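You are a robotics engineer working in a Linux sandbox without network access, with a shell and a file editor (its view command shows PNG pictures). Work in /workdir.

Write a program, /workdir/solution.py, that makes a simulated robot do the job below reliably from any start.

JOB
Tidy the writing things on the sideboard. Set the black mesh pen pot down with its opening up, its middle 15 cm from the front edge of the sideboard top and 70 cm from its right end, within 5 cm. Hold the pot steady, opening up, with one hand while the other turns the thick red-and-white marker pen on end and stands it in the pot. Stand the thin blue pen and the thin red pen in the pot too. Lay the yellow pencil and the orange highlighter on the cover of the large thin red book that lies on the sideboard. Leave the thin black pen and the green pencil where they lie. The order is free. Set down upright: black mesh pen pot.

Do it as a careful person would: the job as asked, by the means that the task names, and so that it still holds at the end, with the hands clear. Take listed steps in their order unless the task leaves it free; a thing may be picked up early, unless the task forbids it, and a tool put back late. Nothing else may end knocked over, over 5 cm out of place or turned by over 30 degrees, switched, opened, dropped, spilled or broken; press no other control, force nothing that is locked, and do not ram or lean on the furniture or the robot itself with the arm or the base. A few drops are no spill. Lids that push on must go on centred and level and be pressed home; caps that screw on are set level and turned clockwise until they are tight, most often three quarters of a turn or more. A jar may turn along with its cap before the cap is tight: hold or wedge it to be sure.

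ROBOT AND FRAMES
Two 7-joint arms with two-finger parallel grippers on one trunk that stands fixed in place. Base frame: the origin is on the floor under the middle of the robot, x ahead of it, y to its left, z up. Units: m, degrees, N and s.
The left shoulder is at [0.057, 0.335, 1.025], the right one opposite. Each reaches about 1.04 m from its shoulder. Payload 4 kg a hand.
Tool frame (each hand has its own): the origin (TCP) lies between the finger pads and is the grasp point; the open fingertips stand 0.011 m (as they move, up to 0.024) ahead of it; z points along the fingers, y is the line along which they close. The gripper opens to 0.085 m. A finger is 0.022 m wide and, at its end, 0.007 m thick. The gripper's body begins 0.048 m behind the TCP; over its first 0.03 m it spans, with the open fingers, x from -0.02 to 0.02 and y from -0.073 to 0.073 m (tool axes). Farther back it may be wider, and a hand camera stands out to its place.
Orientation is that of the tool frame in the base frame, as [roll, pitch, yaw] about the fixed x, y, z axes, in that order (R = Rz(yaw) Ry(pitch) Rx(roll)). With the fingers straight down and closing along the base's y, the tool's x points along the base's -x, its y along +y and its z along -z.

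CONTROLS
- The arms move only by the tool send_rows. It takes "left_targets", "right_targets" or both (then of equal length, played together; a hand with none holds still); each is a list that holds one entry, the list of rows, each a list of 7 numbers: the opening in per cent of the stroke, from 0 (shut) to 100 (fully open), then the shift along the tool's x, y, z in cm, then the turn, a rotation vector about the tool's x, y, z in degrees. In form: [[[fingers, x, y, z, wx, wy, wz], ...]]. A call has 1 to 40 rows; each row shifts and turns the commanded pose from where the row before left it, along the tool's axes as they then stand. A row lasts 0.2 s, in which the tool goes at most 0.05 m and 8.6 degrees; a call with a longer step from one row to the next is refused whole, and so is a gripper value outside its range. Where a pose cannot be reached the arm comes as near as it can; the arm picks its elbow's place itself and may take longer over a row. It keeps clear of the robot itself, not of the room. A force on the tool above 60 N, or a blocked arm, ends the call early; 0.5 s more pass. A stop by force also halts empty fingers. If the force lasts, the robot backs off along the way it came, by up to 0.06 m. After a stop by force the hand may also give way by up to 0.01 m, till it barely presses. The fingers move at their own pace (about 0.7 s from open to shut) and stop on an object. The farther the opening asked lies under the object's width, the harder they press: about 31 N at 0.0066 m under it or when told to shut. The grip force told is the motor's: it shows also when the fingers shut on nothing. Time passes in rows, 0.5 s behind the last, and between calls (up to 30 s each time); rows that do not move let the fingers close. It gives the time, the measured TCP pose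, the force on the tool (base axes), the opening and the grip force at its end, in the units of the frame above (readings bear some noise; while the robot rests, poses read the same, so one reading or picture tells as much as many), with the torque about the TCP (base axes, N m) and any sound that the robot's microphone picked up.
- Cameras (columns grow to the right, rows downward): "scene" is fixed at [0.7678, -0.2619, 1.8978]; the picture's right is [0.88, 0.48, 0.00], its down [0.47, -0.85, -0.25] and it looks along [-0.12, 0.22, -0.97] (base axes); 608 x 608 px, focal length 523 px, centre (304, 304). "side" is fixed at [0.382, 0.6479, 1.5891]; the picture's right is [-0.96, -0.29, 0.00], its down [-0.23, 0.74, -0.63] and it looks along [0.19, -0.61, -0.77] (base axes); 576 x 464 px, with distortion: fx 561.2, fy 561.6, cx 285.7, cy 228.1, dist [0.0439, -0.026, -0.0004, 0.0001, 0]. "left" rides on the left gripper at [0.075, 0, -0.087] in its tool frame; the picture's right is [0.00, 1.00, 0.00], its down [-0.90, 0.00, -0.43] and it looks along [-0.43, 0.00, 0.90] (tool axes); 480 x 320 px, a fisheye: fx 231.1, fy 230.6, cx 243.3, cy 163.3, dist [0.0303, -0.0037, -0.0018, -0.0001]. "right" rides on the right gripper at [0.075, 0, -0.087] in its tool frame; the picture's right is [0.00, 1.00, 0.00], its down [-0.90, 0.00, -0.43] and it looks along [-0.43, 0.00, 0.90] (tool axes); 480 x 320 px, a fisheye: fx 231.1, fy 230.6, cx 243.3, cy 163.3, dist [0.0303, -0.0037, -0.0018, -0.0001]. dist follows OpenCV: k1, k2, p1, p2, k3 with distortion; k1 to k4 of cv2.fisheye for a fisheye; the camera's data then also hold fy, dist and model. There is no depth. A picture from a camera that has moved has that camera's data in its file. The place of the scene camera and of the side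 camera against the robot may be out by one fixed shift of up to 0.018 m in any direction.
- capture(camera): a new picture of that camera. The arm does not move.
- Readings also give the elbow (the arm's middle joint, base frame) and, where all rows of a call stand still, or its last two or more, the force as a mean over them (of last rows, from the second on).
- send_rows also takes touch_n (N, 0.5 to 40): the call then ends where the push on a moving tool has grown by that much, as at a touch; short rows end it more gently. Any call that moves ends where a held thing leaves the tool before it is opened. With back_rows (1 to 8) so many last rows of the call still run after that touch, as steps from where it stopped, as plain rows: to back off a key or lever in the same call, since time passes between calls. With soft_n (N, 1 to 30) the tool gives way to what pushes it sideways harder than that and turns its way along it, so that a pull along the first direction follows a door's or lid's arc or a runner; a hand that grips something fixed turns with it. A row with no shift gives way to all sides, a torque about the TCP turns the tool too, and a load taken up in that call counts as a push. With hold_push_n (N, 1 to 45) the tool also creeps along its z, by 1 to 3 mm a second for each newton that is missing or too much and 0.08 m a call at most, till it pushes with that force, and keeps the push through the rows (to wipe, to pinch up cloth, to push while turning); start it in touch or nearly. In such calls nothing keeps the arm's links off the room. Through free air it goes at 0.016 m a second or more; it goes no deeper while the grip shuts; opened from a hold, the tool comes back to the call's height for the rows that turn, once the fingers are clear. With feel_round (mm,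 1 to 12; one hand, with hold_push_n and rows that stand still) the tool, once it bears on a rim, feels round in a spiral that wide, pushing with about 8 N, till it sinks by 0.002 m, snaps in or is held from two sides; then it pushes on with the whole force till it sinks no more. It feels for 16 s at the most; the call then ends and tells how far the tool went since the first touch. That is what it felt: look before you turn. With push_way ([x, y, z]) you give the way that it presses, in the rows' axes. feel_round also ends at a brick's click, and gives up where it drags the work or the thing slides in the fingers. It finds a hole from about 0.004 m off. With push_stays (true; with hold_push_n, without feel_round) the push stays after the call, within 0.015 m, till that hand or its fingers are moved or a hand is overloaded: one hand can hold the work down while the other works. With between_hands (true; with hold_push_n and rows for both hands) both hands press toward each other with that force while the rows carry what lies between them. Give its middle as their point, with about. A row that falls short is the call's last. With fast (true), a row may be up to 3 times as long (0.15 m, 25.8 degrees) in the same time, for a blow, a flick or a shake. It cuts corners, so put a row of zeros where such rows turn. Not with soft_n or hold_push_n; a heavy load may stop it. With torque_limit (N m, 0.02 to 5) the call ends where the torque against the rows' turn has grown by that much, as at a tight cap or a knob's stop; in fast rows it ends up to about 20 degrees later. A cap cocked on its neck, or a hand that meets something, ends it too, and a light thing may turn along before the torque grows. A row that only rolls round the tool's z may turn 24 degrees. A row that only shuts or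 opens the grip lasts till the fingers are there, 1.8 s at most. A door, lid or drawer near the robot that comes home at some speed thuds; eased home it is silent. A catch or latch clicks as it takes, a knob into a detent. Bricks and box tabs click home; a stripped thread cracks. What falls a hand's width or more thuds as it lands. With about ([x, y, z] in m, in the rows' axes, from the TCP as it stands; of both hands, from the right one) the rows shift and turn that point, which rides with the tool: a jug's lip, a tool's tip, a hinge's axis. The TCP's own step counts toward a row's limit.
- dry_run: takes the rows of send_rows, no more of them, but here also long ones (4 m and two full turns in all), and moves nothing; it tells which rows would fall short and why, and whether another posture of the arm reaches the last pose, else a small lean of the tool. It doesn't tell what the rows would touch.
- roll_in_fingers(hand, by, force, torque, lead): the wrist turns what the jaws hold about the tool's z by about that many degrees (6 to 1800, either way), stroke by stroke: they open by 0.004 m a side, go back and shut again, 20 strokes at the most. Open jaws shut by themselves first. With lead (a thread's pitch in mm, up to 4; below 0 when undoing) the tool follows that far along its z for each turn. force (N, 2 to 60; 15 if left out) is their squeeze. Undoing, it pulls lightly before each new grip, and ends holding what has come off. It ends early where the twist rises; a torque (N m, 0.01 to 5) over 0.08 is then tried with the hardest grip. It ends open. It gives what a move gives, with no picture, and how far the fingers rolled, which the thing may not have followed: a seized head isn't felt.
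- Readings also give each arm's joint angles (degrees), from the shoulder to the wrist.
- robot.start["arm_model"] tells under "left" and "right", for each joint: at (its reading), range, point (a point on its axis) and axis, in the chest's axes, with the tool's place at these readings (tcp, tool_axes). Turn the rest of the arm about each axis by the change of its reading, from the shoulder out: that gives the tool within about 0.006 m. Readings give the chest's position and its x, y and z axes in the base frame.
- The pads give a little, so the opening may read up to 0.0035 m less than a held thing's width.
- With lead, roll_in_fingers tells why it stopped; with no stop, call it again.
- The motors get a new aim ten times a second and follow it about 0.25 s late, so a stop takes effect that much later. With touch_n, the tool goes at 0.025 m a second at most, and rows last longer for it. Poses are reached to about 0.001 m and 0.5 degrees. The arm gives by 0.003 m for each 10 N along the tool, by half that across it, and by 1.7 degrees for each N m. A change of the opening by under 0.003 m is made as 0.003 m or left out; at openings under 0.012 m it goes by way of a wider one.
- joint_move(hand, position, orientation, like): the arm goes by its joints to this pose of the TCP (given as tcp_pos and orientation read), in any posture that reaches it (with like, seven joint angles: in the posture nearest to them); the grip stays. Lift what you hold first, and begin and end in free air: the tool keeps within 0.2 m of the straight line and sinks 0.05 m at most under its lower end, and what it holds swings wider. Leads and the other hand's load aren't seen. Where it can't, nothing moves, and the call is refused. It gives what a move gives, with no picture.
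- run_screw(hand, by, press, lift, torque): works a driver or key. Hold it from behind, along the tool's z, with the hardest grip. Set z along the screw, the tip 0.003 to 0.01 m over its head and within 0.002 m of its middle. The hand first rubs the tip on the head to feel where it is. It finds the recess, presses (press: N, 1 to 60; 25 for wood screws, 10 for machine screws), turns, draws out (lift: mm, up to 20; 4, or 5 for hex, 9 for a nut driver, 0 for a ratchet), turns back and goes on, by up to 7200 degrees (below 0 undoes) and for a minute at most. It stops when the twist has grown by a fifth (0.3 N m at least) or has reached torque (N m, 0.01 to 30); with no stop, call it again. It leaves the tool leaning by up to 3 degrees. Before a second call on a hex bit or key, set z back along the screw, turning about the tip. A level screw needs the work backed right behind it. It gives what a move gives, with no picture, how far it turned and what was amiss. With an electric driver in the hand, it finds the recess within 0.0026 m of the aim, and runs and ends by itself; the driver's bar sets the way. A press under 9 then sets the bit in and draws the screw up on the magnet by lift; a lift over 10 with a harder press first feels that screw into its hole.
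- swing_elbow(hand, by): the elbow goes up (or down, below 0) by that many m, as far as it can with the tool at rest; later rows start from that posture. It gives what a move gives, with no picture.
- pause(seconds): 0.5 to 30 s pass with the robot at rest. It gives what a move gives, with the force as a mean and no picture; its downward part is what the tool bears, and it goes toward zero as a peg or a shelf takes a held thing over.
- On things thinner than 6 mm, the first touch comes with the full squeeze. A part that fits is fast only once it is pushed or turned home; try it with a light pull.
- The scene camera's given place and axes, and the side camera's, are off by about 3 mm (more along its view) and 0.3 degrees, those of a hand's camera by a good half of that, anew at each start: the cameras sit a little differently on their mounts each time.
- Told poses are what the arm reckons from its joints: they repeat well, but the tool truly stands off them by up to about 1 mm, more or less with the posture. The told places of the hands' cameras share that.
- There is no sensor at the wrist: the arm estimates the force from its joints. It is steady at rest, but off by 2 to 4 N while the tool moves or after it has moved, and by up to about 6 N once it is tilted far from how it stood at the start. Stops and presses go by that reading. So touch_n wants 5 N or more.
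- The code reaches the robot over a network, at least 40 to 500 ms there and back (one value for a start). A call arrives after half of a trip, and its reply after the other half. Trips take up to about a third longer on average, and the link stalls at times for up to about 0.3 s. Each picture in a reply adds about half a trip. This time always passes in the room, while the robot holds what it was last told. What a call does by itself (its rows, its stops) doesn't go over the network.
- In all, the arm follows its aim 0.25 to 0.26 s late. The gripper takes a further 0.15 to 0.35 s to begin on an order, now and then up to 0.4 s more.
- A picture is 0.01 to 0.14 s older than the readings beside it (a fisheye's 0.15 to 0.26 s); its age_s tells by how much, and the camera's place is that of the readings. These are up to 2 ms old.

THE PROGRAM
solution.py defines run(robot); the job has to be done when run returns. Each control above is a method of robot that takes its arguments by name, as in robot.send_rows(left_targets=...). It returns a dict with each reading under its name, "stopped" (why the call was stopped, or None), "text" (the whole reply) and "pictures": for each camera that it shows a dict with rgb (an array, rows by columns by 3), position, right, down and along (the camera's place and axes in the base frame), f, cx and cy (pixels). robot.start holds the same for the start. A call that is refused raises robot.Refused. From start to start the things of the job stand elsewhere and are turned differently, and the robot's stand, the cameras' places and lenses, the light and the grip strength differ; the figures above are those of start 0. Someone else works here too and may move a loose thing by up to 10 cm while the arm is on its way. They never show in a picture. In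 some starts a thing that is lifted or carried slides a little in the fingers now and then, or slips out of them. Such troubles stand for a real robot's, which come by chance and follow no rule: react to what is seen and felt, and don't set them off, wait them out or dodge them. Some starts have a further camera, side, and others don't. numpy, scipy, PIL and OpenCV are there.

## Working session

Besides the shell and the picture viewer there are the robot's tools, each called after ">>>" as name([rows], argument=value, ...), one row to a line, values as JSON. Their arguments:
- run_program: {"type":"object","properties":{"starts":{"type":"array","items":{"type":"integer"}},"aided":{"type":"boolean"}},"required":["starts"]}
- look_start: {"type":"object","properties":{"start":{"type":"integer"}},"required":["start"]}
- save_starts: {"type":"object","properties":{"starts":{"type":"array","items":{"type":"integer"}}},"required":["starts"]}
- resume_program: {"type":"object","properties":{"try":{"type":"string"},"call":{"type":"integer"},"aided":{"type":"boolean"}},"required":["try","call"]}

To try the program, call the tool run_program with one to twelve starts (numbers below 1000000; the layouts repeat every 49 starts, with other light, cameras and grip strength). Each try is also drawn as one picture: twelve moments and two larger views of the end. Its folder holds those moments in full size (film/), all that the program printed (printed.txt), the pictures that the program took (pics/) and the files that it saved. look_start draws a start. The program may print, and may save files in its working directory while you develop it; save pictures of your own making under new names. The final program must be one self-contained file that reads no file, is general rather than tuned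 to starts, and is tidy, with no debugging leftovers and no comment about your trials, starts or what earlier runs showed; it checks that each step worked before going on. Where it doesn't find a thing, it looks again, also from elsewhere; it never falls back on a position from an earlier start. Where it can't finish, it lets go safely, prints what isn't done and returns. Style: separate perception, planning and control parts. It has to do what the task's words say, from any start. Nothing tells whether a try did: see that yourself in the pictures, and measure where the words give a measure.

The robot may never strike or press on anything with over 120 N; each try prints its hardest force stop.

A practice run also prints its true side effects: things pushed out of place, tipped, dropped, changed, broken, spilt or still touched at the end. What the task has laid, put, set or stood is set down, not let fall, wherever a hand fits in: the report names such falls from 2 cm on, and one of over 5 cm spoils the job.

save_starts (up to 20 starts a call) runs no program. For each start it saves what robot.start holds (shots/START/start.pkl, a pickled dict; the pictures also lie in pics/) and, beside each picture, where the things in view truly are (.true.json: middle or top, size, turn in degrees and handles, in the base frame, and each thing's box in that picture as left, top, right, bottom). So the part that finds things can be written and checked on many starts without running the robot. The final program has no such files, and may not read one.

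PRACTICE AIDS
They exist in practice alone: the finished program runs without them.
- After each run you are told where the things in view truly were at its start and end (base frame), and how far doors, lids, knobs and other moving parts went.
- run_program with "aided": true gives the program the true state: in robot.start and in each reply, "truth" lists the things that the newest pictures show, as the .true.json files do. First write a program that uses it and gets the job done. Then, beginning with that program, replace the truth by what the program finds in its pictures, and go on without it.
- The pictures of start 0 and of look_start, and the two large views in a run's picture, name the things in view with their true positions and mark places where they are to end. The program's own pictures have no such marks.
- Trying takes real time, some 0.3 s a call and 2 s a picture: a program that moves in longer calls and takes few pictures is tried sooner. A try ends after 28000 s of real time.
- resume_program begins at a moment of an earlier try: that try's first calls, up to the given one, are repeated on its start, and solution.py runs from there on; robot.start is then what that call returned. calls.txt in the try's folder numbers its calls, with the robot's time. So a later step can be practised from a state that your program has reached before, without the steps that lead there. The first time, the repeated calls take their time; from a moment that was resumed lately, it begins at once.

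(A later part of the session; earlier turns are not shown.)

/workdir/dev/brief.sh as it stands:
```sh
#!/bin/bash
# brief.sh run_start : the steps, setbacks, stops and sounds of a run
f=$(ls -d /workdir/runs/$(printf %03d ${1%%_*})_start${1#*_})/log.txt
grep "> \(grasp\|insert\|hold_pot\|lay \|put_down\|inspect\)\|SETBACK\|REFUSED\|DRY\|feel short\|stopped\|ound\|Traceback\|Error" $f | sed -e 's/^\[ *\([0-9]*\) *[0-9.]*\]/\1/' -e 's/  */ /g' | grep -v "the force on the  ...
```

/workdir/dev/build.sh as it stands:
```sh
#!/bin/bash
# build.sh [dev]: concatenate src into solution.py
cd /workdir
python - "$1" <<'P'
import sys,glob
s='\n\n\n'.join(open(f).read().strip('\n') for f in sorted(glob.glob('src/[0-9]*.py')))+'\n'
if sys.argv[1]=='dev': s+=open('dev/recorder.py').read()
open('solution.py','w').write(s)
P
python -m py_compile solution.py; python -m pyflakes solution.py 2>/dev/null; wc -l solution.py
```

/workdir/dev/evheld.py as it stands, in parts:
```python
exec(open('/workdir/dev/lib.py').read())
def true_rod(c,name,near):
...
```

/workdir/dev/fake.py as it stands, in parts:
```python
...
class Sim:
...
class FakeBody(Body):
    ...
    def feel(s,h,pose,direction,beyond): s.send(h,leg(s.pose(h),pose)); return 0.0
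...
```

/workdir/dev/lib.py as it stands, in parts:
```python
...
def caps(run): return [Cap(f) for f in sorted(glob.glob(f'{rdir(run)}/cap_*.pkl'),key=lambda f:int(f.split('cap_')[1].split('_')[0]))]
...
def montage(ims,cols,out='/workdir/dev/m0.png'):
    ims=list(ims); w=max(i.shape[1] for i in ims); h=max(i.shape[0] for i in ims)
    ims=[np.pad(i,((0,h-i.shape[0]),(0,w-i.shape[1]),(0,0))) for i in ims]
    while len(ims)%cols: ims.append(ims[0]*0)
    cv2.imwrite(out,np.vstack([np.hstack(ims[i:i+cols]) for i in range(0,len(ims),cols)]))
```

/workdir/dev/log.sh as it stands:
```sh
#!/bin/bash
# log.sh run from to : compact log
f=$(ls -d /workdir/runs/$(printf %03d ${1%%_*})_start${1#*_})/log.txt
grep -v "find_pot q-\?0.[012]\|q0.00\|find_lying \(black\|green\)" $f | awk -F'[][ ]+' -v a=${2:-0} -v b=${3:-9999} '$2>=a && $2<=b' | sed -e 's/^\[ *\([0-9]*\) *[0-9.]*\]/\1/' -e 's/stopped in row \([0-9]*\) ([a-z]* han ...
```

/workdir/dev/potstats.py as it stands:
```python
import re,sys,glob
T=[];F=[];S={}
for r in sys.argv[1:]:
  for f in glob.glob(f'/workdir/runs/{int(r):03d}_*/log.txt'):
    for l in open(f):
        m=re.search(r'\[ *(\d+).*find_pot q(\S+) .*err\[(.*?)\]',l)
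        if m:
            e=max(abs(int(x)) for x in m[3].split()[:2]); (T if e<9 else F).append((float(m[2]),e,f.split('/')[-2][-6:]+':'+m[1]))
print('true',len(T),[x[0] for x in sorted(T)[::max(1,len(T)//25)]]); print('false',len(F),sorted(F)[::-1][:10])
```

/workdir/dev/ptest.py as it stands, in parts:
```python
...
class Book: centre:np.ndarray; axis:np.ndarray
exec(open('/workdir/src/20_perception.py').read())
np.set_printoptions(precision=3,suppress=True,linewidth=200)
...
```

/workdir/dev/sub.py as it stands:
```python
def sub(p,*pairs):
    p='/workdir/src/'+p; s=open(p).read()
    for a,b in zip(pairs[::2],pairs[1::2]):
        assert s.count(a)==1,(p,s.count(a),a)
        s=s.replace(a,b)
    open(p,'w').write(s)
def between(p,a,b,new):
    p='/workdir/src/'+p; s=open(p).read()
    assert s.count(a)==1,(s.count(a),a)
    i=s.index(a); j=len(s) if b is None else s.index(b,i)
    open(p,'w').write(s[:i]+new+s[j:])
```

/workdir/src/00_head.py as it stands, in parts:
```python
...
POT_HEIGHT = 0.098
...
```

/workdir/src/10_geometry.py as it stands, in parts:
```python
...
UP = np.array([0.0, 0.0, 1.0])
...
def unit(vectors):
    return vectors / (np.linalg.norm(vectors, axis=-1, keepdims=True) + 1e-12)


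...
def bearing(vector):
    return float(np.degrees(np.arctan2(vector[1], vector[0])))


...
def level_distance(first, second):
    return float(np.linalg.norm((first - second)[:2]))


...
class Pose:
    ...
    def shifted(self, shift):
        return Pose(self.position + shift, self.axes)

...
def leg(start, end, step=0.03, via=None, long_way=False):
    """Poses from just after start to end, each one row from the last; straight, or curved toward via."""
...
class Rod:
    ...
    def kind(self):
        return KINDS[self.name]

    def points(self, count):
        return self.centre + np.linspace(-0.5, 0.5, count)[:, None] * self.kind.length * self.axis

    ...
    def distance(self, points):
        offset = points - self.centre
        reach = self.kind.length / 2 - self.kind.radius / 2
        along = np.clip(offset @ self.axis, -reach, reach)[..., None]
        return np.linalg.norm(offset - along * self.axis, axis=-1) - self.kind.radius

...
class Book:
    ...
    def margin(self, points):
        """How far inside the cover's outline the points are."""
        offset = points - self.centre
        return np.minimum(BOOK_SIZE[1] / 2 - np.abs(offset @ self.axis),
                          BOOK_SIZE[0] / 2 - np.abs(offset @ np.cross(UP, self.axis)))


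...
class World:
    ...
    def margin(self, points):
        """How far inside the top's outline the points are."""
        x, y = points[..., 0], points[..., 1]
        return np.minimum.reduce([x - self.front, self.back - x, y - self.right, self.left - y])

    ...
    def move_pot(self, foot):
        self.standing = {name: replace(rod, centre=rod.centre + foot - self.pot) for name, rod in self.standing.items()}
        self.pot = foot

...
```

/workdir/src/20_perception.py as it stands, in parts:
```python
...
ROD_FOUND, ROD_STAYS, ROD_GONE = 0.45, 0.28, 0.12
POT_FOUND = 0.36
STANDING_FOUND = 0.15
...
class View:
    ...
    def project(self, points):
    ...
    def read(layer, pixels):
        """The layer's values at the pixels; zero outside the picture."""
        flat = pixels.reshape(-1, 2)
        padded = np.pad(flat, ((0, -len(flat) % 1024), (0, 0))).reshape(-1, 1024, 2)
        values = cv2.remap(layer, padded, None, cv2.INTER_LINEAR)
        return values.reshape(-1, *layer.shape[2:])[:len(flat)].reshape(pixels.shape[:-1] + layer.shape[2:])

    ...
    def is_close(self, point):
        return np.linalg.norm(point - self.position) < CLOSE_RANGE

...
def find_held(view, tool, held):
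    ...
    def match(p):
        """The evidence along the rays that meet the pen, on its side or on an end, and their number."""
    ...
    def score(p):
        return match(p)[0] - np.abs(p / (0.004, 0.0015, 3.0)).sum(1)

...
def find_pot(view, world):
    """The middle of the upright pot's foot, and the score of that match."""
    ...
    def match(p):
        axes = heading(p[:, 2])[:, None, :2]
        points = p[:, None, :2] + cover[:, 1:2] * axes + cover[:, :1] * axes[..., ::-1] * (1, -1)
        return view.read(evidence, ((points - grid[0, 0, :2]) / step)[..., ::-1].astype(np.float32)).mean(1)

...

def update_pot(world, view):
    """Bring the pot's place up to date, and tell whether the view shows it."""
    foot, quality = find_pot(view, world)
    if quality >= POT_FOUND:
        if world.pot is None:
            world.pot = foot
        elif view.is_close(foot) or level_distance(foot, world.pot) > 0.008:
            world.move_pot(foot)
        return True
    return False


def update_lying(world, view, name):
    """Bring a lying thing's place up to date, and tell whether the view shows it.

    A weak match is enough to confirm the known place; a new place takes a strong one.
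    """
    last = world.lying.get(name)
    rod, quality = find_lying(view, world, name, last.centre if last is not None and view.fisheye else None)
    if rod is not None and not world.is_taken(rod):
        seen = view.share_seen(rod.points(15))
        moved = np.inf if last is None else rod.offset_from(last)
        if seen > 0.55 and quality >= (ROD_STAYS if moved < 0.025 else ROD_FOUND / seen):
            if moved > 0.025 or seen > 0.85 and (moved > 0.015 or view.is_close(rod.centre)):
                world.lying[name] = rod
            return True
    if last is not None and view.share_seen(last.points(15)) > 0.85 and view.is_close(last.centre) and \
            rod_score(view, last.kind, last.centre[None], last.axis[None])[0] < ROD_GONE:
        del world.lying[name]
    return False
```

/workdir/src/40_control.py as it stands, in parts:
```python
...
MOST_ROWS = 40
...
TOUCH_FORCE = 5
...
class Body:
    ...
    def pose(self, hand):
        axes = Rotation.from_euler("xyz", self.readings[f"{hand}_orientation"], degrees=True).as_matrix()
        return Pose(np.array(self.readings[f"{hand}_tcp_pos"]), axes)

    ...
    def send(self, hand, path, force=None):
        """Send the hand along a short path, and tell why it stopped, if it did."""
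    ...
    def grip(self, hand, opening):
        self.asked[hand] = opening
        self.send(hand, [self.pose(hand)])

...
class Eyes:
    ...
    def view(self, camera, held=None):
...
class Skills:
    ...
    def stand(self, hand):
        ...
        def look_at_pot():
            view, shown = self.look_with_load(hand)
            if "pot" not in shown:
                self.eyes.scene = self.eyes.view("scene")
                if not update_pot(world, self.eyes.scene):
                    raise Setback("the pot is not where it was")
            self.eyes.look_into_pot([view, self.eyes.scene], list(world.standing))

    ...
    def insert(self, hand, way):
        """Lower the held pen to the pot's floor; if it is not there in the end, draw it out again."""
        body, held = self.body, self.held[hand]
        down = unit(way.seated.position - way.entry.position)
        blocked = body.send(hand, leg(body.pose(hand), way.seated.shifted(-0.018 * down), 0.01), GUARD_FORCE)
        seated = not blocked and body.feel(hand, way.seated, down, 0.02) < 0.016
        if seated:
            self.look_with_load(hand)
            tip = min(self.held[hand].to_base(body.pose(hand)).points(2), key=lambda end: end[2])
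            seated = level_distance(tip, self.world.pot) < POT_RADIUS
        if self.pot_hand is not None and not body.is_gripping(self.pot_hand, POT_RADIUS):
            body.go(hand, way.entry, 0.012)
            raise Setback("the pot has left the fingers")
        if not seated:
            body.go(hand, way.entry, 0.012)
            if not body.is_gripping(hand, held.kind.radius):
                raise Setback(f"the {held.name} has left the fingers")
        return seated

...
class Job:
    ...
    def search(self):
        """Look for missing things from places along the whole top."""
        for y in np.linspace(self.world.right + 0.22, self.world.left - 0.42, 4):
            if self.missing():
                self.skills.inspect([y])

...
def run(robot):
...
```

View /workdir/dev/m0.png

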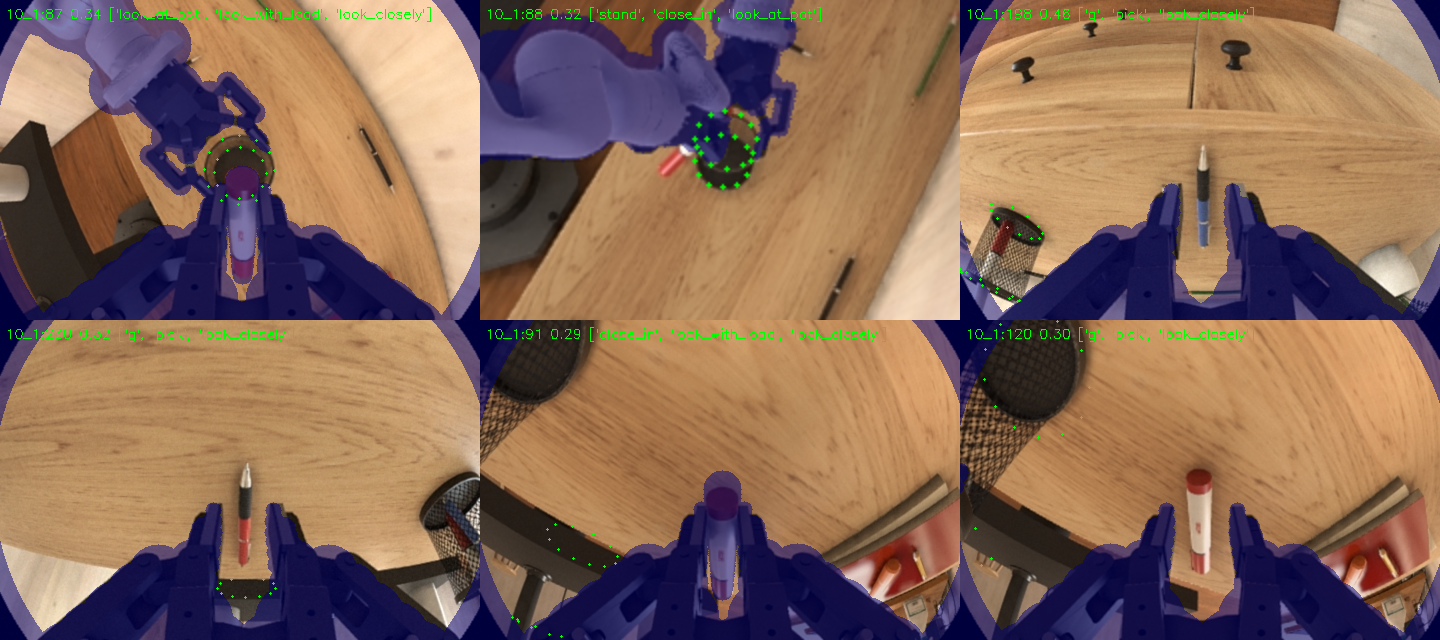

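```bash
cd /workdir && export OMP_NUM_THREADS=1 && python - <<'P'
exec(open('dev/sub.py').read())
between('20_perception.py','def update_pot(','def update_lying(','''def update_pot(world, view):
    """Bring the pot's place up to date, and tell whether the view shows it. A view from low down does not count."""
    foot, quality = find_pot(view, world)
    if foot is None or world.margin(foot) < 0.015 or unit(view.position - foot - POT_HEIGHT * UP)[2] < 0.42:
        return False
    moved = np.inf if world.pot is None else level_distance(foot, world.pot)
    if quality >= POT_FOUND and (moved > 0.012 or view.is_close(foot)):
        world.move_pot(foot)
    return quality >= (POT_STAYS if moved < 0.008 else POT_FOUND)


''')
sub('20_perception.py','POT_FOUND = 0.36','POT_FOUND, POT_STAYS = 0.40, 0.22','np.abs(p / (0.004, 0.0015, 3.0))','np.abs(p / (0.004, 0.0015, 2.2))')
sub('40_control.py','''            if "pot" not in shown:
                self.eyes.scene =''','''            if "pot" not in shown and self.pot_hand is None:
                self.eyes.scene =''','way.seated.shifted(-0.018 * down)','way.seated.shifted(-0.026 * down)','body.feel(hand, way.seated, down, 0.02) < 0.016','body.feel(hand, way.seated, down, 0.02) < 0.022')
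P
cat > dev/tmp.py <<'P'
import sys
__name__='x'; exec(open('/workdir/dev/fake.py').read())
for L in (26,29):
    sim=Sim(L,np.random.default_rng(100+L)); 
    _d=sim.disturb
    def d(n):
        k=len(sim.log); _d(n)
        if len(sim.log)>k and n!='pot':
            w=sim.w; r=w.lying[n]; print(L,n,r.centre,round(bearing(r.axis)),'to wall %.3f'%(w.back-r.centre[0]),'pot %.3f'%(r.distance(w.pot+0.008*UP)-0.04),'book %.3f'%-w.book.margin(r.points(15)).max(),{k[:3]:round(o.distance(r.points(15)).min()-r.kind.radius,3) for k,o in w.lying.items() if k!=n and o.distance(r.points(15)).min()<0.05})
    sim.disturb=d
    run(sim)
P
python dev/tmp.py
```

```text
26 yellow pencil [ 0.598 -0.161  0.804] -148 to wall 0.250 pot 0.284 book 0.020 {}
26 highlighter [ 0.827 -0.19   0.808] -81 to wall 0.021 pot 0.321 book 0.102 {'bla': np.float64(0.035)}
Setback: the right hand has no way to go on
Not done: lay the highlighter on the book
29 yellow pencil [ 0.655 -0.062  0.804] -179 to wall 0.293 pot 0.200 book 0.159 {'mar': np.float64(0.009)}
Setback: the right hand has no way to go on
29 red pen [0.691 0.336 0.805] -3 to wall 0.257 pot 0.220 book 0.548 {}
The writing things are tidied.
```

```bash
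cd /workdir && dev/build.sh dev
```

```text
1916 solution.py
```

>>> run_program(starts=[56,58,65,71,78,80,85,91], aided=true)

```text
start 56: the program ran to its end; ended at 402 s after 204 calls; force stops 0; side effects: none; picture: runs/011_start56/film.png
truly, at the start (base frame, m): pen pot middle [0.777, 0.161, 0.849], turned 3.0 degrees; sideboard top top [0.738, 0.02, 0.8], turned -90.0 degrees; marker pen middle [0.639, -0.09, 0.809], turned 0.0 degrees; pen middle [0.629, 0.318, 0.805], turned -39.0 degrees; pen middle [0.646, 0.196, 0.805], turned -31.0 degrees; pencil middle [0.563, -0.288, 0.804], turned -102.0 degrees; paperback middle [0.73, -0.4, 0.817], turned -63.0 degrees; highlighter middle [0.858, 0.079, 0.808], turned 95.0 degrees
truly, at the end (base frame, m): pen pot middle [0.68, 0.016, 0.849], turned 2.0 degrees; sideboard top top [0.738, 0.02, 0.8], turned -90.0 degrees; marker pen middle [0.695, 0.024, 0.87], turned -133.0 degrees; pen middle [0.675, 0.007, 0.863], turned -77.0 degrees; pen middle [0.69, 0.042, 0.874], turned -171.0 degrees; pencil middle [0.703, -0.4, 0.826], turned -101.0 degrees; paperback middle [0.73, -0.4, 0.817], turned -64.0 degrees; highlighter middle [0.746, -0.397, 0.83], turned 95.0 degrees
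truly, parts that move: top sideboard drawer slides from 0 (shut) to 308 (open) mm: 0 at the start, 0 to 0 on the way, 0 at the end
The writing things are tidied.
cpu 40 calls 204 goal [0.679 0.018] depth 0.419 len 1.392

start 58: the program ran to its end; ended at 338 s after 180 calls; force stops 0; side effects: none; picture: runs/011_start58/film.png
truly, at the start (base frame, m): pen pot middle [0.772, 0.202, 0.849], turned -141.0 degrees; sideboard top top [0.738, 0.07, 0.8], turned -90.0 degrees; marker pen middle [0.63, -0.04, 0.809], turned 0.0 degrees; pen middle [0.615, 0.367, 0.805], turned -153.0 degrees; pen middle [0.65, 0.28, 0.805], turned 0.0 degrees; pencil middle [0.65, -0.12, 0.804], turned 0.0 degrees; paperback middle [0.73, -0.35, 0.817], turned -63.0 degrees; highlighter middle [0.598, -0.154, 0.808], turned -9.0 degrees
truly, at the end (base frame, m): pen pot middle [0.682, 0.066, 0.849], turned -142.0 degrees; sideboard top top [0.738, 0.07, 0.8], turned -90.0 degrees; marker pen middle [0.696, 0.075, 0.869], turned -130.0 degrees; pen middle [0.687, 0.06, 0.862], turned 166.0 degrees; pen middle [0.682, 0.066, 0.867], turned -40.0 degrees; pencil middle [0.722, -0.314, 0.826], turned 44.0 degrees; paperback middle [0.73, -0.35, 0.817], turned -63.0 degrees; highlighter middle [0.734, -0.39, 0.83], turned 6.0 degrees
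truly, parts that move: top sideboard drawer slides from 0 (shut) to 308 (open) mm: 0 at the start, 0 to 0 on the way, 0 at the end; left sideboard door turns from 0 (shut) to 108 (open) degrees: 0 at the start, 0 to 0 on the way, 0 at the end
The writing things are tidied.
cpu 35 calls 180 goal [0.68  0.068] depth 0.419 len 1.392

start 65: the program ran to its end; ended at 328 s after 184 calls; force stops 0; side effects: none; picture: runs/011_start65/film.png
truly, at the start (base frame, m): pen pot middle [0.72, 0.18, 0.849], turned -90.0 degrees; sideboard top top [0.688, 0.07, 0.8], turned -90.0 degrees; marker pen middle [0.58, -0.04, 0.809], turned 0.0 degrees; pen middle [0.57, 0.35, 0.805], turned 0.0 degrees; pen middle [0.609, 0.257, 0.805], turned -74.0 degrees; pencil middle [0.807, -0.09, 0.804], turned -84.0 degrees; paperback middle [0.68, -0.35, 0.817], turned -63.0 degrees; highlighter middle [0.575, -0.138, 0.808], turned 157.0 degrees
truly, at the end (base frame, m): pen pot middle [0.631, 0.07, 0.849], turned -104.0 degrees; sideboard top top [0.688, 0.07, 0.8], turned -90.0 degrees; marker pen middle [0.643, 0.081, 0.869], turned -124.0 degrees; pen middle [0.634, 0.062, 0.863], turned -32.0 degrees; pen middle [0.629, 0.053, 0.864], turned 151.0 degrees; pencil middle [0.712, -0.343, 0.826], turned -99.0 degrees; paperback middle [0.68, -0.35, 0.817], turned -61.0 degrees; highlighter middle [0.649, -0.334, 0.83], turned 113.0 degrees; paperback middle [0.68, -0.35, 0.806], turned -26.0 degrees
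truly, parts that move: top sideboard drawer slides from 0 (shut) to 308 (open) mm: 0 at the start, 0 to 0 on the way, 0 at the end; left sideboard door turns from 0 (shut) to 108 (open) degrees: 0 at the start, 0 to 0 on the way, 0 at the end
The writing things are tidied.
cpu 38 calls 184 goal [0.63  0.072] depth 0.420 len 1.393

start 71: the program ran to its end; ended at 347 s after 179 calls; force stops 0; side effects: none; picture: runs/011_start71/film.png
truly, at the start (base frame, m): pen pot middle [0.753, 0.164, 0.849], turned -6.0 degrees; sideboard top top [0.738, 0.02, 0.8], turned -90.0 degrees; marker pen middle [0.614, -0.09, 0.809], turned 0.0 degrees; pen middle [0.604, 0.3, 0.805], turned 0.0 degrees; pen middle [0.634, 0.23, 0.805], turned 0.0 degrees; pencil middle [0.634, -0.17, 0.804], turned 0.0 degrees; paperback middle [0.73, -0.4, 0.817], turned -63.0 degrees; highlighter middle [0.63, -0.211, 0.808], turned 0.0 degrees
truly, at the end (base frame, m): pen pot middle [0.678, 0.013, 0.849], turned -21.0 degrees; sideboard top top [0.738, 0.02, 0.8], turned -90.0 degrees; marker pen middle [0.691, 0.021, 0.87], turned -129.0 degrees; pen middle [0.677, 0.003, 0.863], turned -46.0 degrees; pen middle [0.664, 0.014, 0.864], turned -126.0 degrees; pencil middle [0.724, -0.363, 0.826], turned 45.0 degrees; paperback middle [0.73, -0.4, 0.817], turned -62.0 degrees; highlighter middle [0.721, -0.439, 0.83], turned 45.0 degrees
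truly, parts that move: top sideboard drawer slides from 0 (shut) to 308 (open) mm: 0 at the start, 0 to 0 on the way, 0 at the end
The writing things are tidied.
cpu 37 calls 179 goal [0.677 0.014] depth 0.417 len 1.401

start 78: the program ran to its end; ended at 436 s after 241 calls; force stops 0; side effects: none; picture: runs/011_start78/film.png
truly, at the start (base frame, m): pen pot middle [0.783, 0.18, 0.849], turned -90.0 degrees; sideboard top top [0.738, 0.07, 0.8], turned -90.0 degrees; marker pen middle [0.643, -0.04, 0.809], turned 0.0 degrees; pen middle [0.633, 0.35, 0.805], turned 0.0 degrees; pen middle [0.665, 0.258, 0.805], turned 1.0 degrees; pencil middle [0.621, -0.154, 0.804], turned -165.0 degrees; paperback middle [0.73, -0.35, 0.817], turned -63.0 degrees; highlighter middle [0.856, -0.013, 0.808], turned 110.0 degrees
truly, at the end (base frame, m): pen pot middle [0.68, 0.069, 0.849], turned -90.0 degrees; sideboard top top [0.738, 0.07, 0.8], turned -90.0 degrees; marker pen middle [0.683, 0.081, 0.868], turned -132.0 degrees; pen middle [0.667, 0.066, 0.864], turned 128.0 degrees; pen middle [0.677, 0.055, 0.865], turned -169.0 degrees; pencil middle [0.732, -0.306, 0.826], turned -136.0 degrees; paperback middle [0.73, -0.35, 0.817], turned -62.0 degrees; highlighter middle [0.719, -0.389, 0.83], turned 64.0 degrees
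truly, parts that move: top sideboard drawer slides from 0 (shut) to 308 (open) mm: 0 at the start, 0 to 0 on the way, 0 at the end
Setback: stopped in row 5 (left hand): the held thing left the tool; the commanded pose is now the measured one
Setback: stopped in row 5 (left hand): the held thing left the tool; the commanded pose is now the measured one
The writing things are tidied.
cpu 52 calls 241 goal [0.679 0.071] depth 0.420 len 1.402

start 80: the program ran to its end; ended at 302 s after 174 calls; force stops 0; side effects: none; picture: runs/011_start80/film.png
truly, at the start (base frame, m): pen pot middle [0.67, 0.13, 0.849], turned -90.0 degrees; sideboard top top [0.638, 0.02, 0.8], turned -90.0 degrees; marker pen middle [0.53, -0.09, 0.809], turned 0.0 degrees; pen middle [0.515, 0.262, 0.805], turned 3.0 degrees; pen middle [0.55, 0.23, 0.805], turned 0.0 degrees; pencil middle [0.637, -0.172, 0.804], turned -148.0 degrees; paperback middle [0.63, -0.4, 0.817], turned -63.0 degrees; highlighter middle [0.754, 0.044, 0.808], turned -76.0 degrees
truly, at the end (base frame, m): pen pot middle [0.579, 0.017, 0.849], turned -105.0 degrees; sideboard top top [0.638, 0.02, 0.8], turned -90.0 degrees; marker pen middle [0.59, 0.029, 0.869], turned -131.0 degrees; pen middle [0.581, 0.007, 0.863], turned -30.0 degrees; pen middle [0.566, 0.012, 0.864], turned -95.0 degrees; pencil middle [0.631, -0.375, 0.826], turned -133.0 degrees; paperback middle [0.63, -0.4, 0.817], turned -67.0 degrees; highlighter middle [0.662, -0.413, 0.83], turned -120.0 degrees; paperback middle [0.63, -0.4, 0.806], turned 178.0 degrees
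truly, parts that move: top sideboard drawer slides from 0 (shut) to 308 (open) mm: 0 at the start, 0 to 0 on the way, 0 at the end
The writing things are tidied.
cpu 35 calls 174 goal [0.579 0.017] depth 0.417 len 1.398

start 85: the program ran to its end; ended at 386 s after 203 calls; force stops 0; side effects: none; picture: runs/011_start85/film.png
truly, at the start (base frame, m): pen pot middle [0.752, 0.18, 0.849], turned -90.0 degrees; sideboard top top [0.738, 0.07, 0.8], turned -90.0 degrees; marker pen middle [0.627, -0.039, 0.809], turned 4.0 degrees; pen middle [0.602, 0.35, 0.805], turned 0.0 degrees; pen middle [0.645, 0.269, 0.805], turned -22.0 degrees; pencil middle [0.632, -0.12, 0.804], turned 0.0 degrees; paperback middle [0.73, -0.35, 0.817], turned -63.0 degrees; highlighter middle [0.886, 0.132, 0.808], turned -52.0 degrees
truly, at the end (base frame, m): pen pot middle [0.679, 0.07, 0.849], turned -90.0 degrees; sideboard top top [0.738, 0.07, 0.8], turned -90.0 degrees; marker pen middle [0.688, 0.068, 0.866], turned -135.0 degrees; pen middle [0.67, 0.058, 0.864], turned -69.0 degrees; pen middle [0.679, 0.077, 0.874], turned -48.0 degrees; pencil middle [0.725, -0.315, 0.826], turned 45.0 degrees; paperback middle [0.73, -0.35, 0.817], turned -61.0 degrees; highlighter middle [0.72, -0.391, 0.83], turned -110.0 degrees
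truly, parts that move: top sideboard drawer slides from 0 (shut) to 308 (open) mm: 0 at the start, 0 to 0 on the way, 0 at the end
The writing things are tidied.
cpu 41 calls 203 goal [0.68 0.07] depth 0.416 len 1.394

start 91: the program ran to its end; ended at 323 s after 183 calls; force stops 0; side effects: none; picture: runs/011_start91/film.png
truly, at the start (base frame, m): pen pot middle [0.789, 0.164, 0.849], turned 8.0 degrees; sideboard top top [0.738, 0.02, 0.8], turned -90.0 degrees; marker pen middle [0.63, -0.09, 0.809], turned 0.0 degrees; pen middle [0.627, 0.326, 0.805], turned 24.0 degrees; pen middle [0.646, 0.261, 0.805], turned -7.0 degrees; pencil middle [0.622, -0.13, 0.804], turned -5.0 degrees; paperback middle [0.73, -0.4, 0.817], turned -63.0 degrees; highlighter middle [0.847, -0.096, 0.808], turned 90.0 degrees
truly, at the end (base frame, m): pen pot middle [0.677, 0.017, 0.849], turned -15.0 degrees; sideboard top top [0.738, 0.02, 0.8], turned -90.0 degrees; marker pen middle [0.689, 0.028, 0.869], turned -117.0 degrees; pen middle [0.68, 0.012, 0.864], turned -20.0 degrees; pen middle [0.681, -0.002, 0.866], turned 173.0 degrees; pencil middle [0.721, -0.358, 0.826], turned -35.0 degrees; paperback middle [0.73, -0.4, 0.817], turned -60.0 degrees; highlighter middle [0.697, -0.407, 0.83], turned 120.0 degrees
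truly, parts that move: top sideboard drawer slides from 0 (shut) to 308 (open) mm: 0 at the start, 0 to 0 on the way, 0 at the end; left sideboard door turns from 0 (shut) to 108 (open) degrees: 0 at the start, 0 to 0 on the way, 0 at the end
The writing things are tidied.
cpu 36 calls 183 goal [0.68  0.014] depth 0.417 len 1.406
```

```bash
cd /workdir && export OMP_NUM_THREADS=1; for s in 56 58 65 71 78 80 85 91; do echo "== $s $(dev/brief.sh 11_$s | sed -e 's/|[0-9]* > /|/g' -e 's/|[0-9]* < SETBACK \(pick\|stand_pen\|stand_marker\|lay_on_book\)[^|]*//g' -e 's/ (left hand): the held thing left the tool; the commanded pose is now the measured one/ SLIP/g' -e 's/ right/ r/g' -e 's/ left/ l/g')"; done; cat > dev/ends.py <<'P'
exec(open('/workdir/dev/lib.py').read())
IM=[]
for rid in sys.argv[1:]:
    cs=[c for c in caps(rid) if 'inspect' in c.stack][-2:]
    c=cs[0]; v=c.view(); u,w=v.project(c.world.pot+0.08*UP).astype(int)
    im=np.pad(v.rgb[...,::-1],((100,100),(100,100),(0,0)))[w+10:w+190,u+10:u+190]; im=cv2.resize(im,(300,300),interpolation=cv2.INTER_CUBIC); cv2.putText(im,rid,(5,18),0,0.6,(0,255,0),1); IM.append(im)
montage(IM,4)
P
python dev/ends.py 11_56 11_58 11_65 11_71 11_78 11_80 11_85 11_91; python dev/potstats.py 11
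```

```text
== 56 23 GRASP r c0.0 o0.024 r0 f-0.5|lay r  f-0.7|hold_pot l  f-0.5|57 GRASP r c0.0 o0.033 r0 f-0.9|insert r  f3.5|94 GRASP l c3.3 o0.033 r-15 f-1.4|lay l  f-1.6|118 GRASP r c0.0 o0.033 r0 f-0.6|lay r  f0.1|142 GRASP l c0.3 o0.026 r0 f0.0|insert l  f1.5|173 GRASP l c0.0 o0.026 r0 f-0.6|insert l  f0.2|inspect |
== 58 23 GRASP r c0.0 o0.024 r0 f0.0|lay r  f0.3|47 GRASP r c0.0 o0.033 r0 f0.0|lay r  f1.3|hold_pot l  f0.3|81 GRASP r c0.0 o0.033 r0 f-0.0|insert r  f0.6|118 GRASP l c0.3 o0.026 r0 f-0.2|insert l  f2.9|149 GRASP l c0.7 o0.026 r0 f-0.2|insert l  f0.0|inspect |
== 65 17 GRASP r c3.4 o0.031 r0 f-0.6|lay r  f0.4|41 GRASP r c0.0 o0.033 r0 f0.2|lay r  f1.1|hold_pot l  f0.1|75 GRASP r c0.0 o0.033 r0 f0.1|insert r  f1.5|111 GRASP l c0.0 o0.026 r0 f-0.1|insert l  f1.3|150 GRASP l c0.0 o0.026 r0 f0.2|insert l  f3.6|inspect |
== 71 23 GRASP r c0.3 o0.024 r0 f-0.6|lay r  f-0.7|47 GRASP r c0.0 o0.033 r0 f-0.4|lay r  f0.6|hold_pot l  f-0.4|81 GRASP r c0.0 o0.033 r0 f-0.6|insert r  f-1.7|117 GRASP l c0.3 o0.026 r0 f-0.3|insert l  f2.0|148 GRASP l c0.4 o0.026 r0 f-0.3|insert l  f-0.2|inspect |
== 78 23 GRASP r c0.0 o0.024 r0 f-0.2|lay r  f0.1|hold_pot l  f0.5|57 GRASP r c0.0 o0.033 r0 f-0.2|insert r  f2.3|94 GRASP l c2.1 o0.033 r0 f-3.4|lay l |101 l 25 [0.81 0.053 0.93 ] w 0.0 F [-0.6, 0.6, 4.2] q [ -2 65 -29 41 -16 56 70] stopped in row 5 SLIP|101 < SETBACK lay stopped in row 5 SLIP|101 < SETBACK shift_aside stopped in row 5 SLIP|put_down l |111 GRASP l c1.3 o0.033 r0 f-0.6|lay l  f0.5|135 GRASP r c0.0 o0.033 r0 f0.0|lay r  f1.1|159 GRASP l c0.3 o0.026 r0 f-0.4|insert l  f-1.6|191 GRASP l c0.7 o0.026 r0 f-0.7|196 l 5 [0.709 0.264 0.864] w 0.0 F [0.2, -0.5, -0.9] q [ 4 56 -3 49 3 74 -10] stopped in row 5 SLIP|196 < SETBACK grasp stopped in row 5 SLIP|put_down l |206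 GRASP l c0.7 o0.026 r0 f-0.5|insert l  f-1.3|inspect |
== 80 17 GRASP r c0.0 o0.024 r0 f0.5|lay r  f0.6|41 GRASP r c2.5 o0.033 r-10 f0.3|lay r  f0.4|hold_pot l  f0.9|75 GRASP r c0.0 o0.033 r0 f0.4|insert r  f0.4|111 GRASP l c0.0 o0.026 r0 f-0.4|insert l  f19.4|143 GRASP l c0.0 o0.026 r0 f-0.1|insert l  f-1.1|inspect |
== 85 23 GRASP r c0.0 o0.024 r0 f0.2|lay r  f0.5|hold_pot l  f-0.6|57 GRASP r c0.0 o0.033 r0 f0.6|insert r  f3.1|94 GRASP l c1.2 o0.033 r0 f-0.8|lay l  f3.7|118 GRASP r c0.0 o0.033 r0 f0.5|lay r  f0.4|142 GRASP l c0.3 o0.026 r0 f0.6|insert l  f0.1|173 GRASP l c0.5 o0.026 r0 f0.2|insert l  f-3.3|inspect |
== 91 23 GRASP r c0.0 o0.024 r0 f-0.3|lay r  f0.1|47 GRASP r c3.0 o0.033 r-15 f-1.2|lay r  f-0.6|hold_pot l  f15.5|81 GRASP r c0.0 o0.033 r0 f-0.3|insert r  f0.3|117 GRASP l c0.3 o0.026 r0 f-0.2|insert l  f1.9|149 GRASP l c0.0 o0.026 r0 f-0.4|insert l  f4.2|inspect |
true 253 [0.0, 0.0, 0.0, 0.0, 0.05, 0.17, 0.25, 0.3, 0.31, 0.34, 0.39, 0.45, 0.49, 0.51, 0.54, 0.56, 0.59, 0.62, 0.64, 0.65, 0.68, 0.72, 0.75, 0.77, 0.93, 1.0]
false 86 [(0.68, 11, 'tart91:145'), (0.65, 9, 'tart71:144'), (0.51, 9, 'tart80:107'), (0.49, 9, 'tart91:14'), (0.48, 17, 'tart91:113'), (0.41, 10, 'tart91:149'), (0.32, 14, 'tart85:173'), (0.31, 10, 'tart91:182'), (0.28, 15, 'tart91:37'), (0.26, 196, 'tart56:114')]
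```

View /workdir/dev/m0.png

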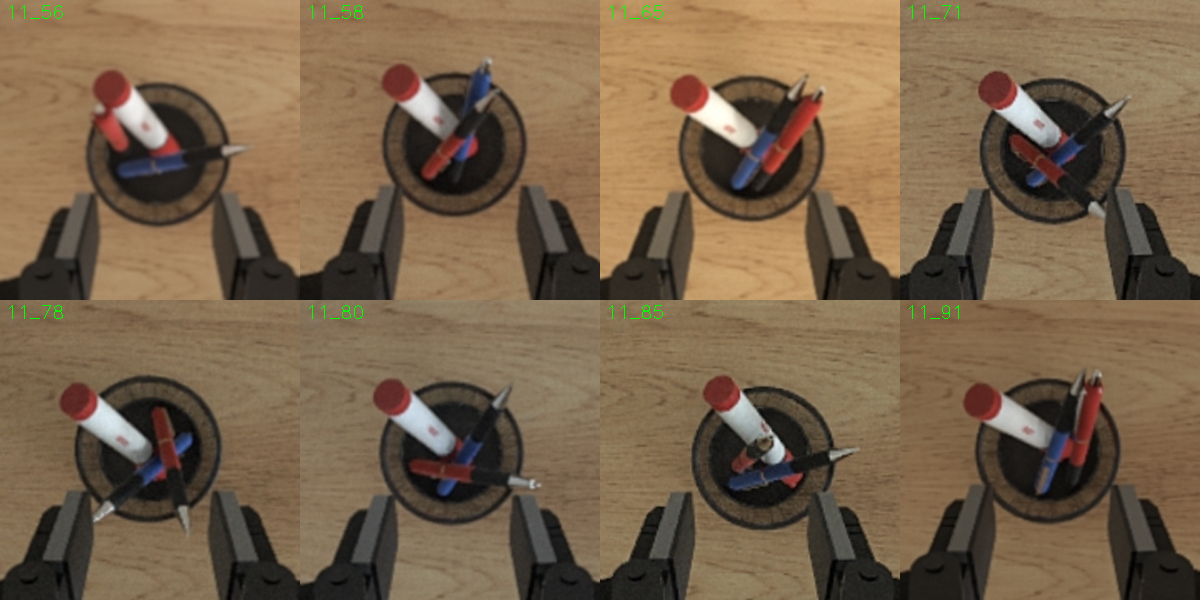

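```bash
cd /workdir && dev/log.sh 11_91 66 75 | grep -v " L "; dev/log.sh 11_80 116 133 | grep -v " L "; dev/log.sh 11_58 66 75 | grep -v " L "
```

```text
66 l 19 [0.727 0.235 0.918] w 0.0847 F [3.0, -0.9, 2.5] q [-51 77 -72 100 -55 -1 135] 
67 capture left
67 find_pot q0.98 [0.791 0.164 0.8 ] err[2 0 0] Tyaw8 Ttilt0
69 l 3 [0.725 0.23 0.919] w 0.0847 F [1.8, -2.2, 2.0] q [-50 77 -72 100 -55 0 135] 
70 l 11 9 [0.788 0.167 0.87 ] w 0.0847 F [1.3, -0.8, 2.3] q [-39 86 -73 88 -50 -4 134] 
71 l 1 [0.788 0.167 0.87 ] w 0.0792 F [1.7, -1.4, 2.5] q [-39 86 -73 88 -50 -5 135] 
72 l 16 [0.678 0.018 0.887] w 0.0773 F [1.4, -0.6, 5.3] q [-31 88 -79 99 -48 -12 135] 
73 l 9 5 [0.678 0.017 0.886] w 0.0773 F [1.3, -1.0, 4.2] q [-31 88 -79 99 -48 -12 135] TOUCH3
73 feel short 15.5
74 capture left
74 find_pot q0.59 [0.68 0.015 0.8 ] err[ 2 -2 0] Tyaw-14 Ttilt0
75 > pick right marker 
116 l 5 [0.58 0.268 0.866] w 0.0088 F [-1.2, 3.0, 0.0] q [ -3 53 -19 61 11 85 -17] 
116 > stand left 
118 l 15 [0.52 0.045 1.045] w 0.0088 F [-0.9, 3.1, 0.8] q [ -2 12 -36 112 14 17 -7] 
119 capture left
119 find_pot q0.43 [0.578 0.018 0.8 ] err[-1 0 0] Tyaw-105 Ttilt0
119 find_held q0.72 moved 0 blue pen [0.513 0.049 0.99 ] b-36 d60 err[0 1 1] Tyaw-36 Ttilt60 prior err[0 1 1] Tyaw-36 Ttilt60
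119 find_standing q0.70 marker [0.592 0.03 0.869] b-134 d-69 err[ 3 0 -1] Tyaw-133 Ttilt69
121 l 5 [0.524 0.074 1.046] w 0.0088 F [0.5, 0.9, 1.6] q [-25 20 -58 104 8 31 16] 
123 l 8 [0.563 0.029 1.046] w 0.0088 F [0.3, 1.7, 2.4] q [-28 34 -62 123 11 -20 24] 
124 capture left
124 find_held q0.65 moved 0 blue pen [0.573 0.017 0.993] b-49 d84 err[0 1 2] Tyaw-49 Ttilt84 prior err[0 1 2] Tyaw-49 Ttilt84
126 l 3 [0.564 0.029 1.046] w 0.0088 F [-2.0, 2.6, 2.4] q [-28 34 -62 122 11 -20 24] 
126 > insert left 
127 l 10 9 [0.557 0.037 0.956] w 0.0088 F [-0.2, 2.8, 2.8] q [-20 44 -50 129 13 -37 31] 
128 l 16 5 [0.556 0.037 0.95 ] w 0.0088 F [-0.4, 0.2, 1.7] q [-20 45 -50 130 13 -38 31] TOUCH4
128 feel short 19.4
129 capture left
129 find_held q0.56 moved 0 blue pen [0.567 0.025 0.896] b-49 d84 err[1 1 1] Tyaw-50 Ttilt84 prior err[1 1 1] Tyaw-50 Ttilt84
130 l 1 [0.556 0.037 0.95 ] w 0.024 F [-1.2, 0.1, 1.7] q [-20 45 -50 130 13 -38 31] 
131 l 12 [0.524 0.074 1.047] w 0.024 F [2.5, 2.6, 0.9] q [-26 21 -61 104 12 32 12] 
132 capture left
132 find_pot q0.61 [0.58 0.02 0.8 ] err[1 3 0] Tyaw-105 Ttilt0
132 find_standing q0.82 blue pen [0.584 0.009 0.865] b-30 d56 err[2 1 2] Tyaw-32 Ttilt91
132 find_standing q0.58 marker [0.595 0.032 0.871] b-132 d-74 err[5 2 1] Tyaw-135 Ttilt69
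133 l 12 [0.341 0.35 1.099] w 0.024 F [-0.9, 0.7, 1.9] q [-52 -4 -43 100 -4 84 10] 
66 l 21 [0.728 0.279 0.919] w 0.0853 F [1.8, -0.3, -1.5] q [-43 65 -42 81 -50 44 123] 
67 capture left
67 find_pot q1.02 [0.77 0.201 0.8 ] err[-2 -1 0] Tyaw-141 Ttilt0
69 l 3 [0.723 0.282 0.918] w 0.0853 F [1.8, -0.4, -1.5] q [-43 64 -42 82 -50 44 123] 
70 l 11 9 [0.768 0.204 0.872] w 0.0853 F [1.5, 0.0, -1.0] q [-34 72 -43 76 -53 37 125] 
71 l 1 [0.767 0.205 0.872] w 0.0793 F [1.4, 0.1, -1.0] q [-34 72 -43 76 -53 37 125] 
72 l 14 [0.679 0.071 0.884] w 0.0793 F [1.2, -0.4, -3.1] q [-37 83 -73 100 -63 -2 148] 
73 l 8 5 [0.679 0.071 0.871] w 0.0793 F [0.7, 0.3, -0.8] q [-37 85 -73 99 -60 -3 148] TOUCH7
73 feel short 0.3
74 capture left
74 find_pot q0.76 [0.681 0.065 0.8 ] err[-1 -1 0] Tyaw-142 Ttilt0
75 > pick right marker 
```

```bash
cd /workdir && python - <<'P'
exec(open('dev/sub.py').read())
between('40_control.py','    def feel(','    def grip(','''    def feel(self, hand, pose, direction, beyond):
        """Creep to a pose and on in that direction until a touch; gives how far short of the pose that was.

        The force is only an estimate, so an early touch has to be felt twice.
        """
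        for _ in range(2):
            self.send(hand, leg(self.pose(hand), pose.shifted(beyond * direction), 0.003)[:MOST_ROWS], TOUCH_FORCE)
            short = float((pose.position - self.pose(hand).position) @ direction)
            if short < 0.005:
                break
        return short

''')
P
cat > dev/b.sh <<'P'
#!/bin/bash
# b.sh run : anomalies of all starts of a run
for d in /workdir/runs/$(printf %03d $1)_start*; do s=${d##*start}
python - $d/log.txt $s <<'Q'
import re,sys
out=[];last=''
for l in open(sys.argv[1]):
    n=re.match(r'\[ *(\d+)',l); n=n[1] if n else ''
    m=re.search(r'> (grasp|lay|insert|hold_pot) (\w)',l)
    if m: last=m[1]
    m=re.search(r'> grasp (\w).*cost (\S+)',l)
    if m and float(m[2])>3.5: out.append(f'{n}:cost{m[2]}')
    m=re.search(r'feel short (\S+)',l)
    if m and not -4.5<float(m[1])<5: out.append(f'{n}:{last}{m[1]}')
    m=re.search(r'SETBACK (\w+) (.*)',l)
    if m and not any(o.startswith(n+':SB') for o in out): out.append(f'{n}:SB {m[1]} '+('SLIP' if 'left the tool' in m[2] else m[2][:60]))
    if re.search('REFUSED|DRY|Error',l): out.append(n+':'+l[13:90].strip())
    if re.search(r'\] [lr] .* 9 \[.*stopped',l): out.append(n+':GUARD')
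    if re.search(r'> (inspect|shift_aside)',l) and 'inspect' in l: out.append(n+':insp')
    if re.search(r'(?i)thud|clatter|sound',l): out.append(n+':'+l.strip()[-50:])
print(sys.argv[2],' | '.join(out))
Q
done
P
chmod +x dev/b.sh; dev/b.sh 11; dev/build.sh dev
```

```text
56 198:insp
58 174:insp
65 178:insp
71 173:insp
78 101:SB lay SLIP | 196:SB grasp SLIP | 235:insp
80 128:insert19.4 | 168:insp
85 197:insp
91 73:hold_pot15.5 | 177:insp
1923 solution.py
```

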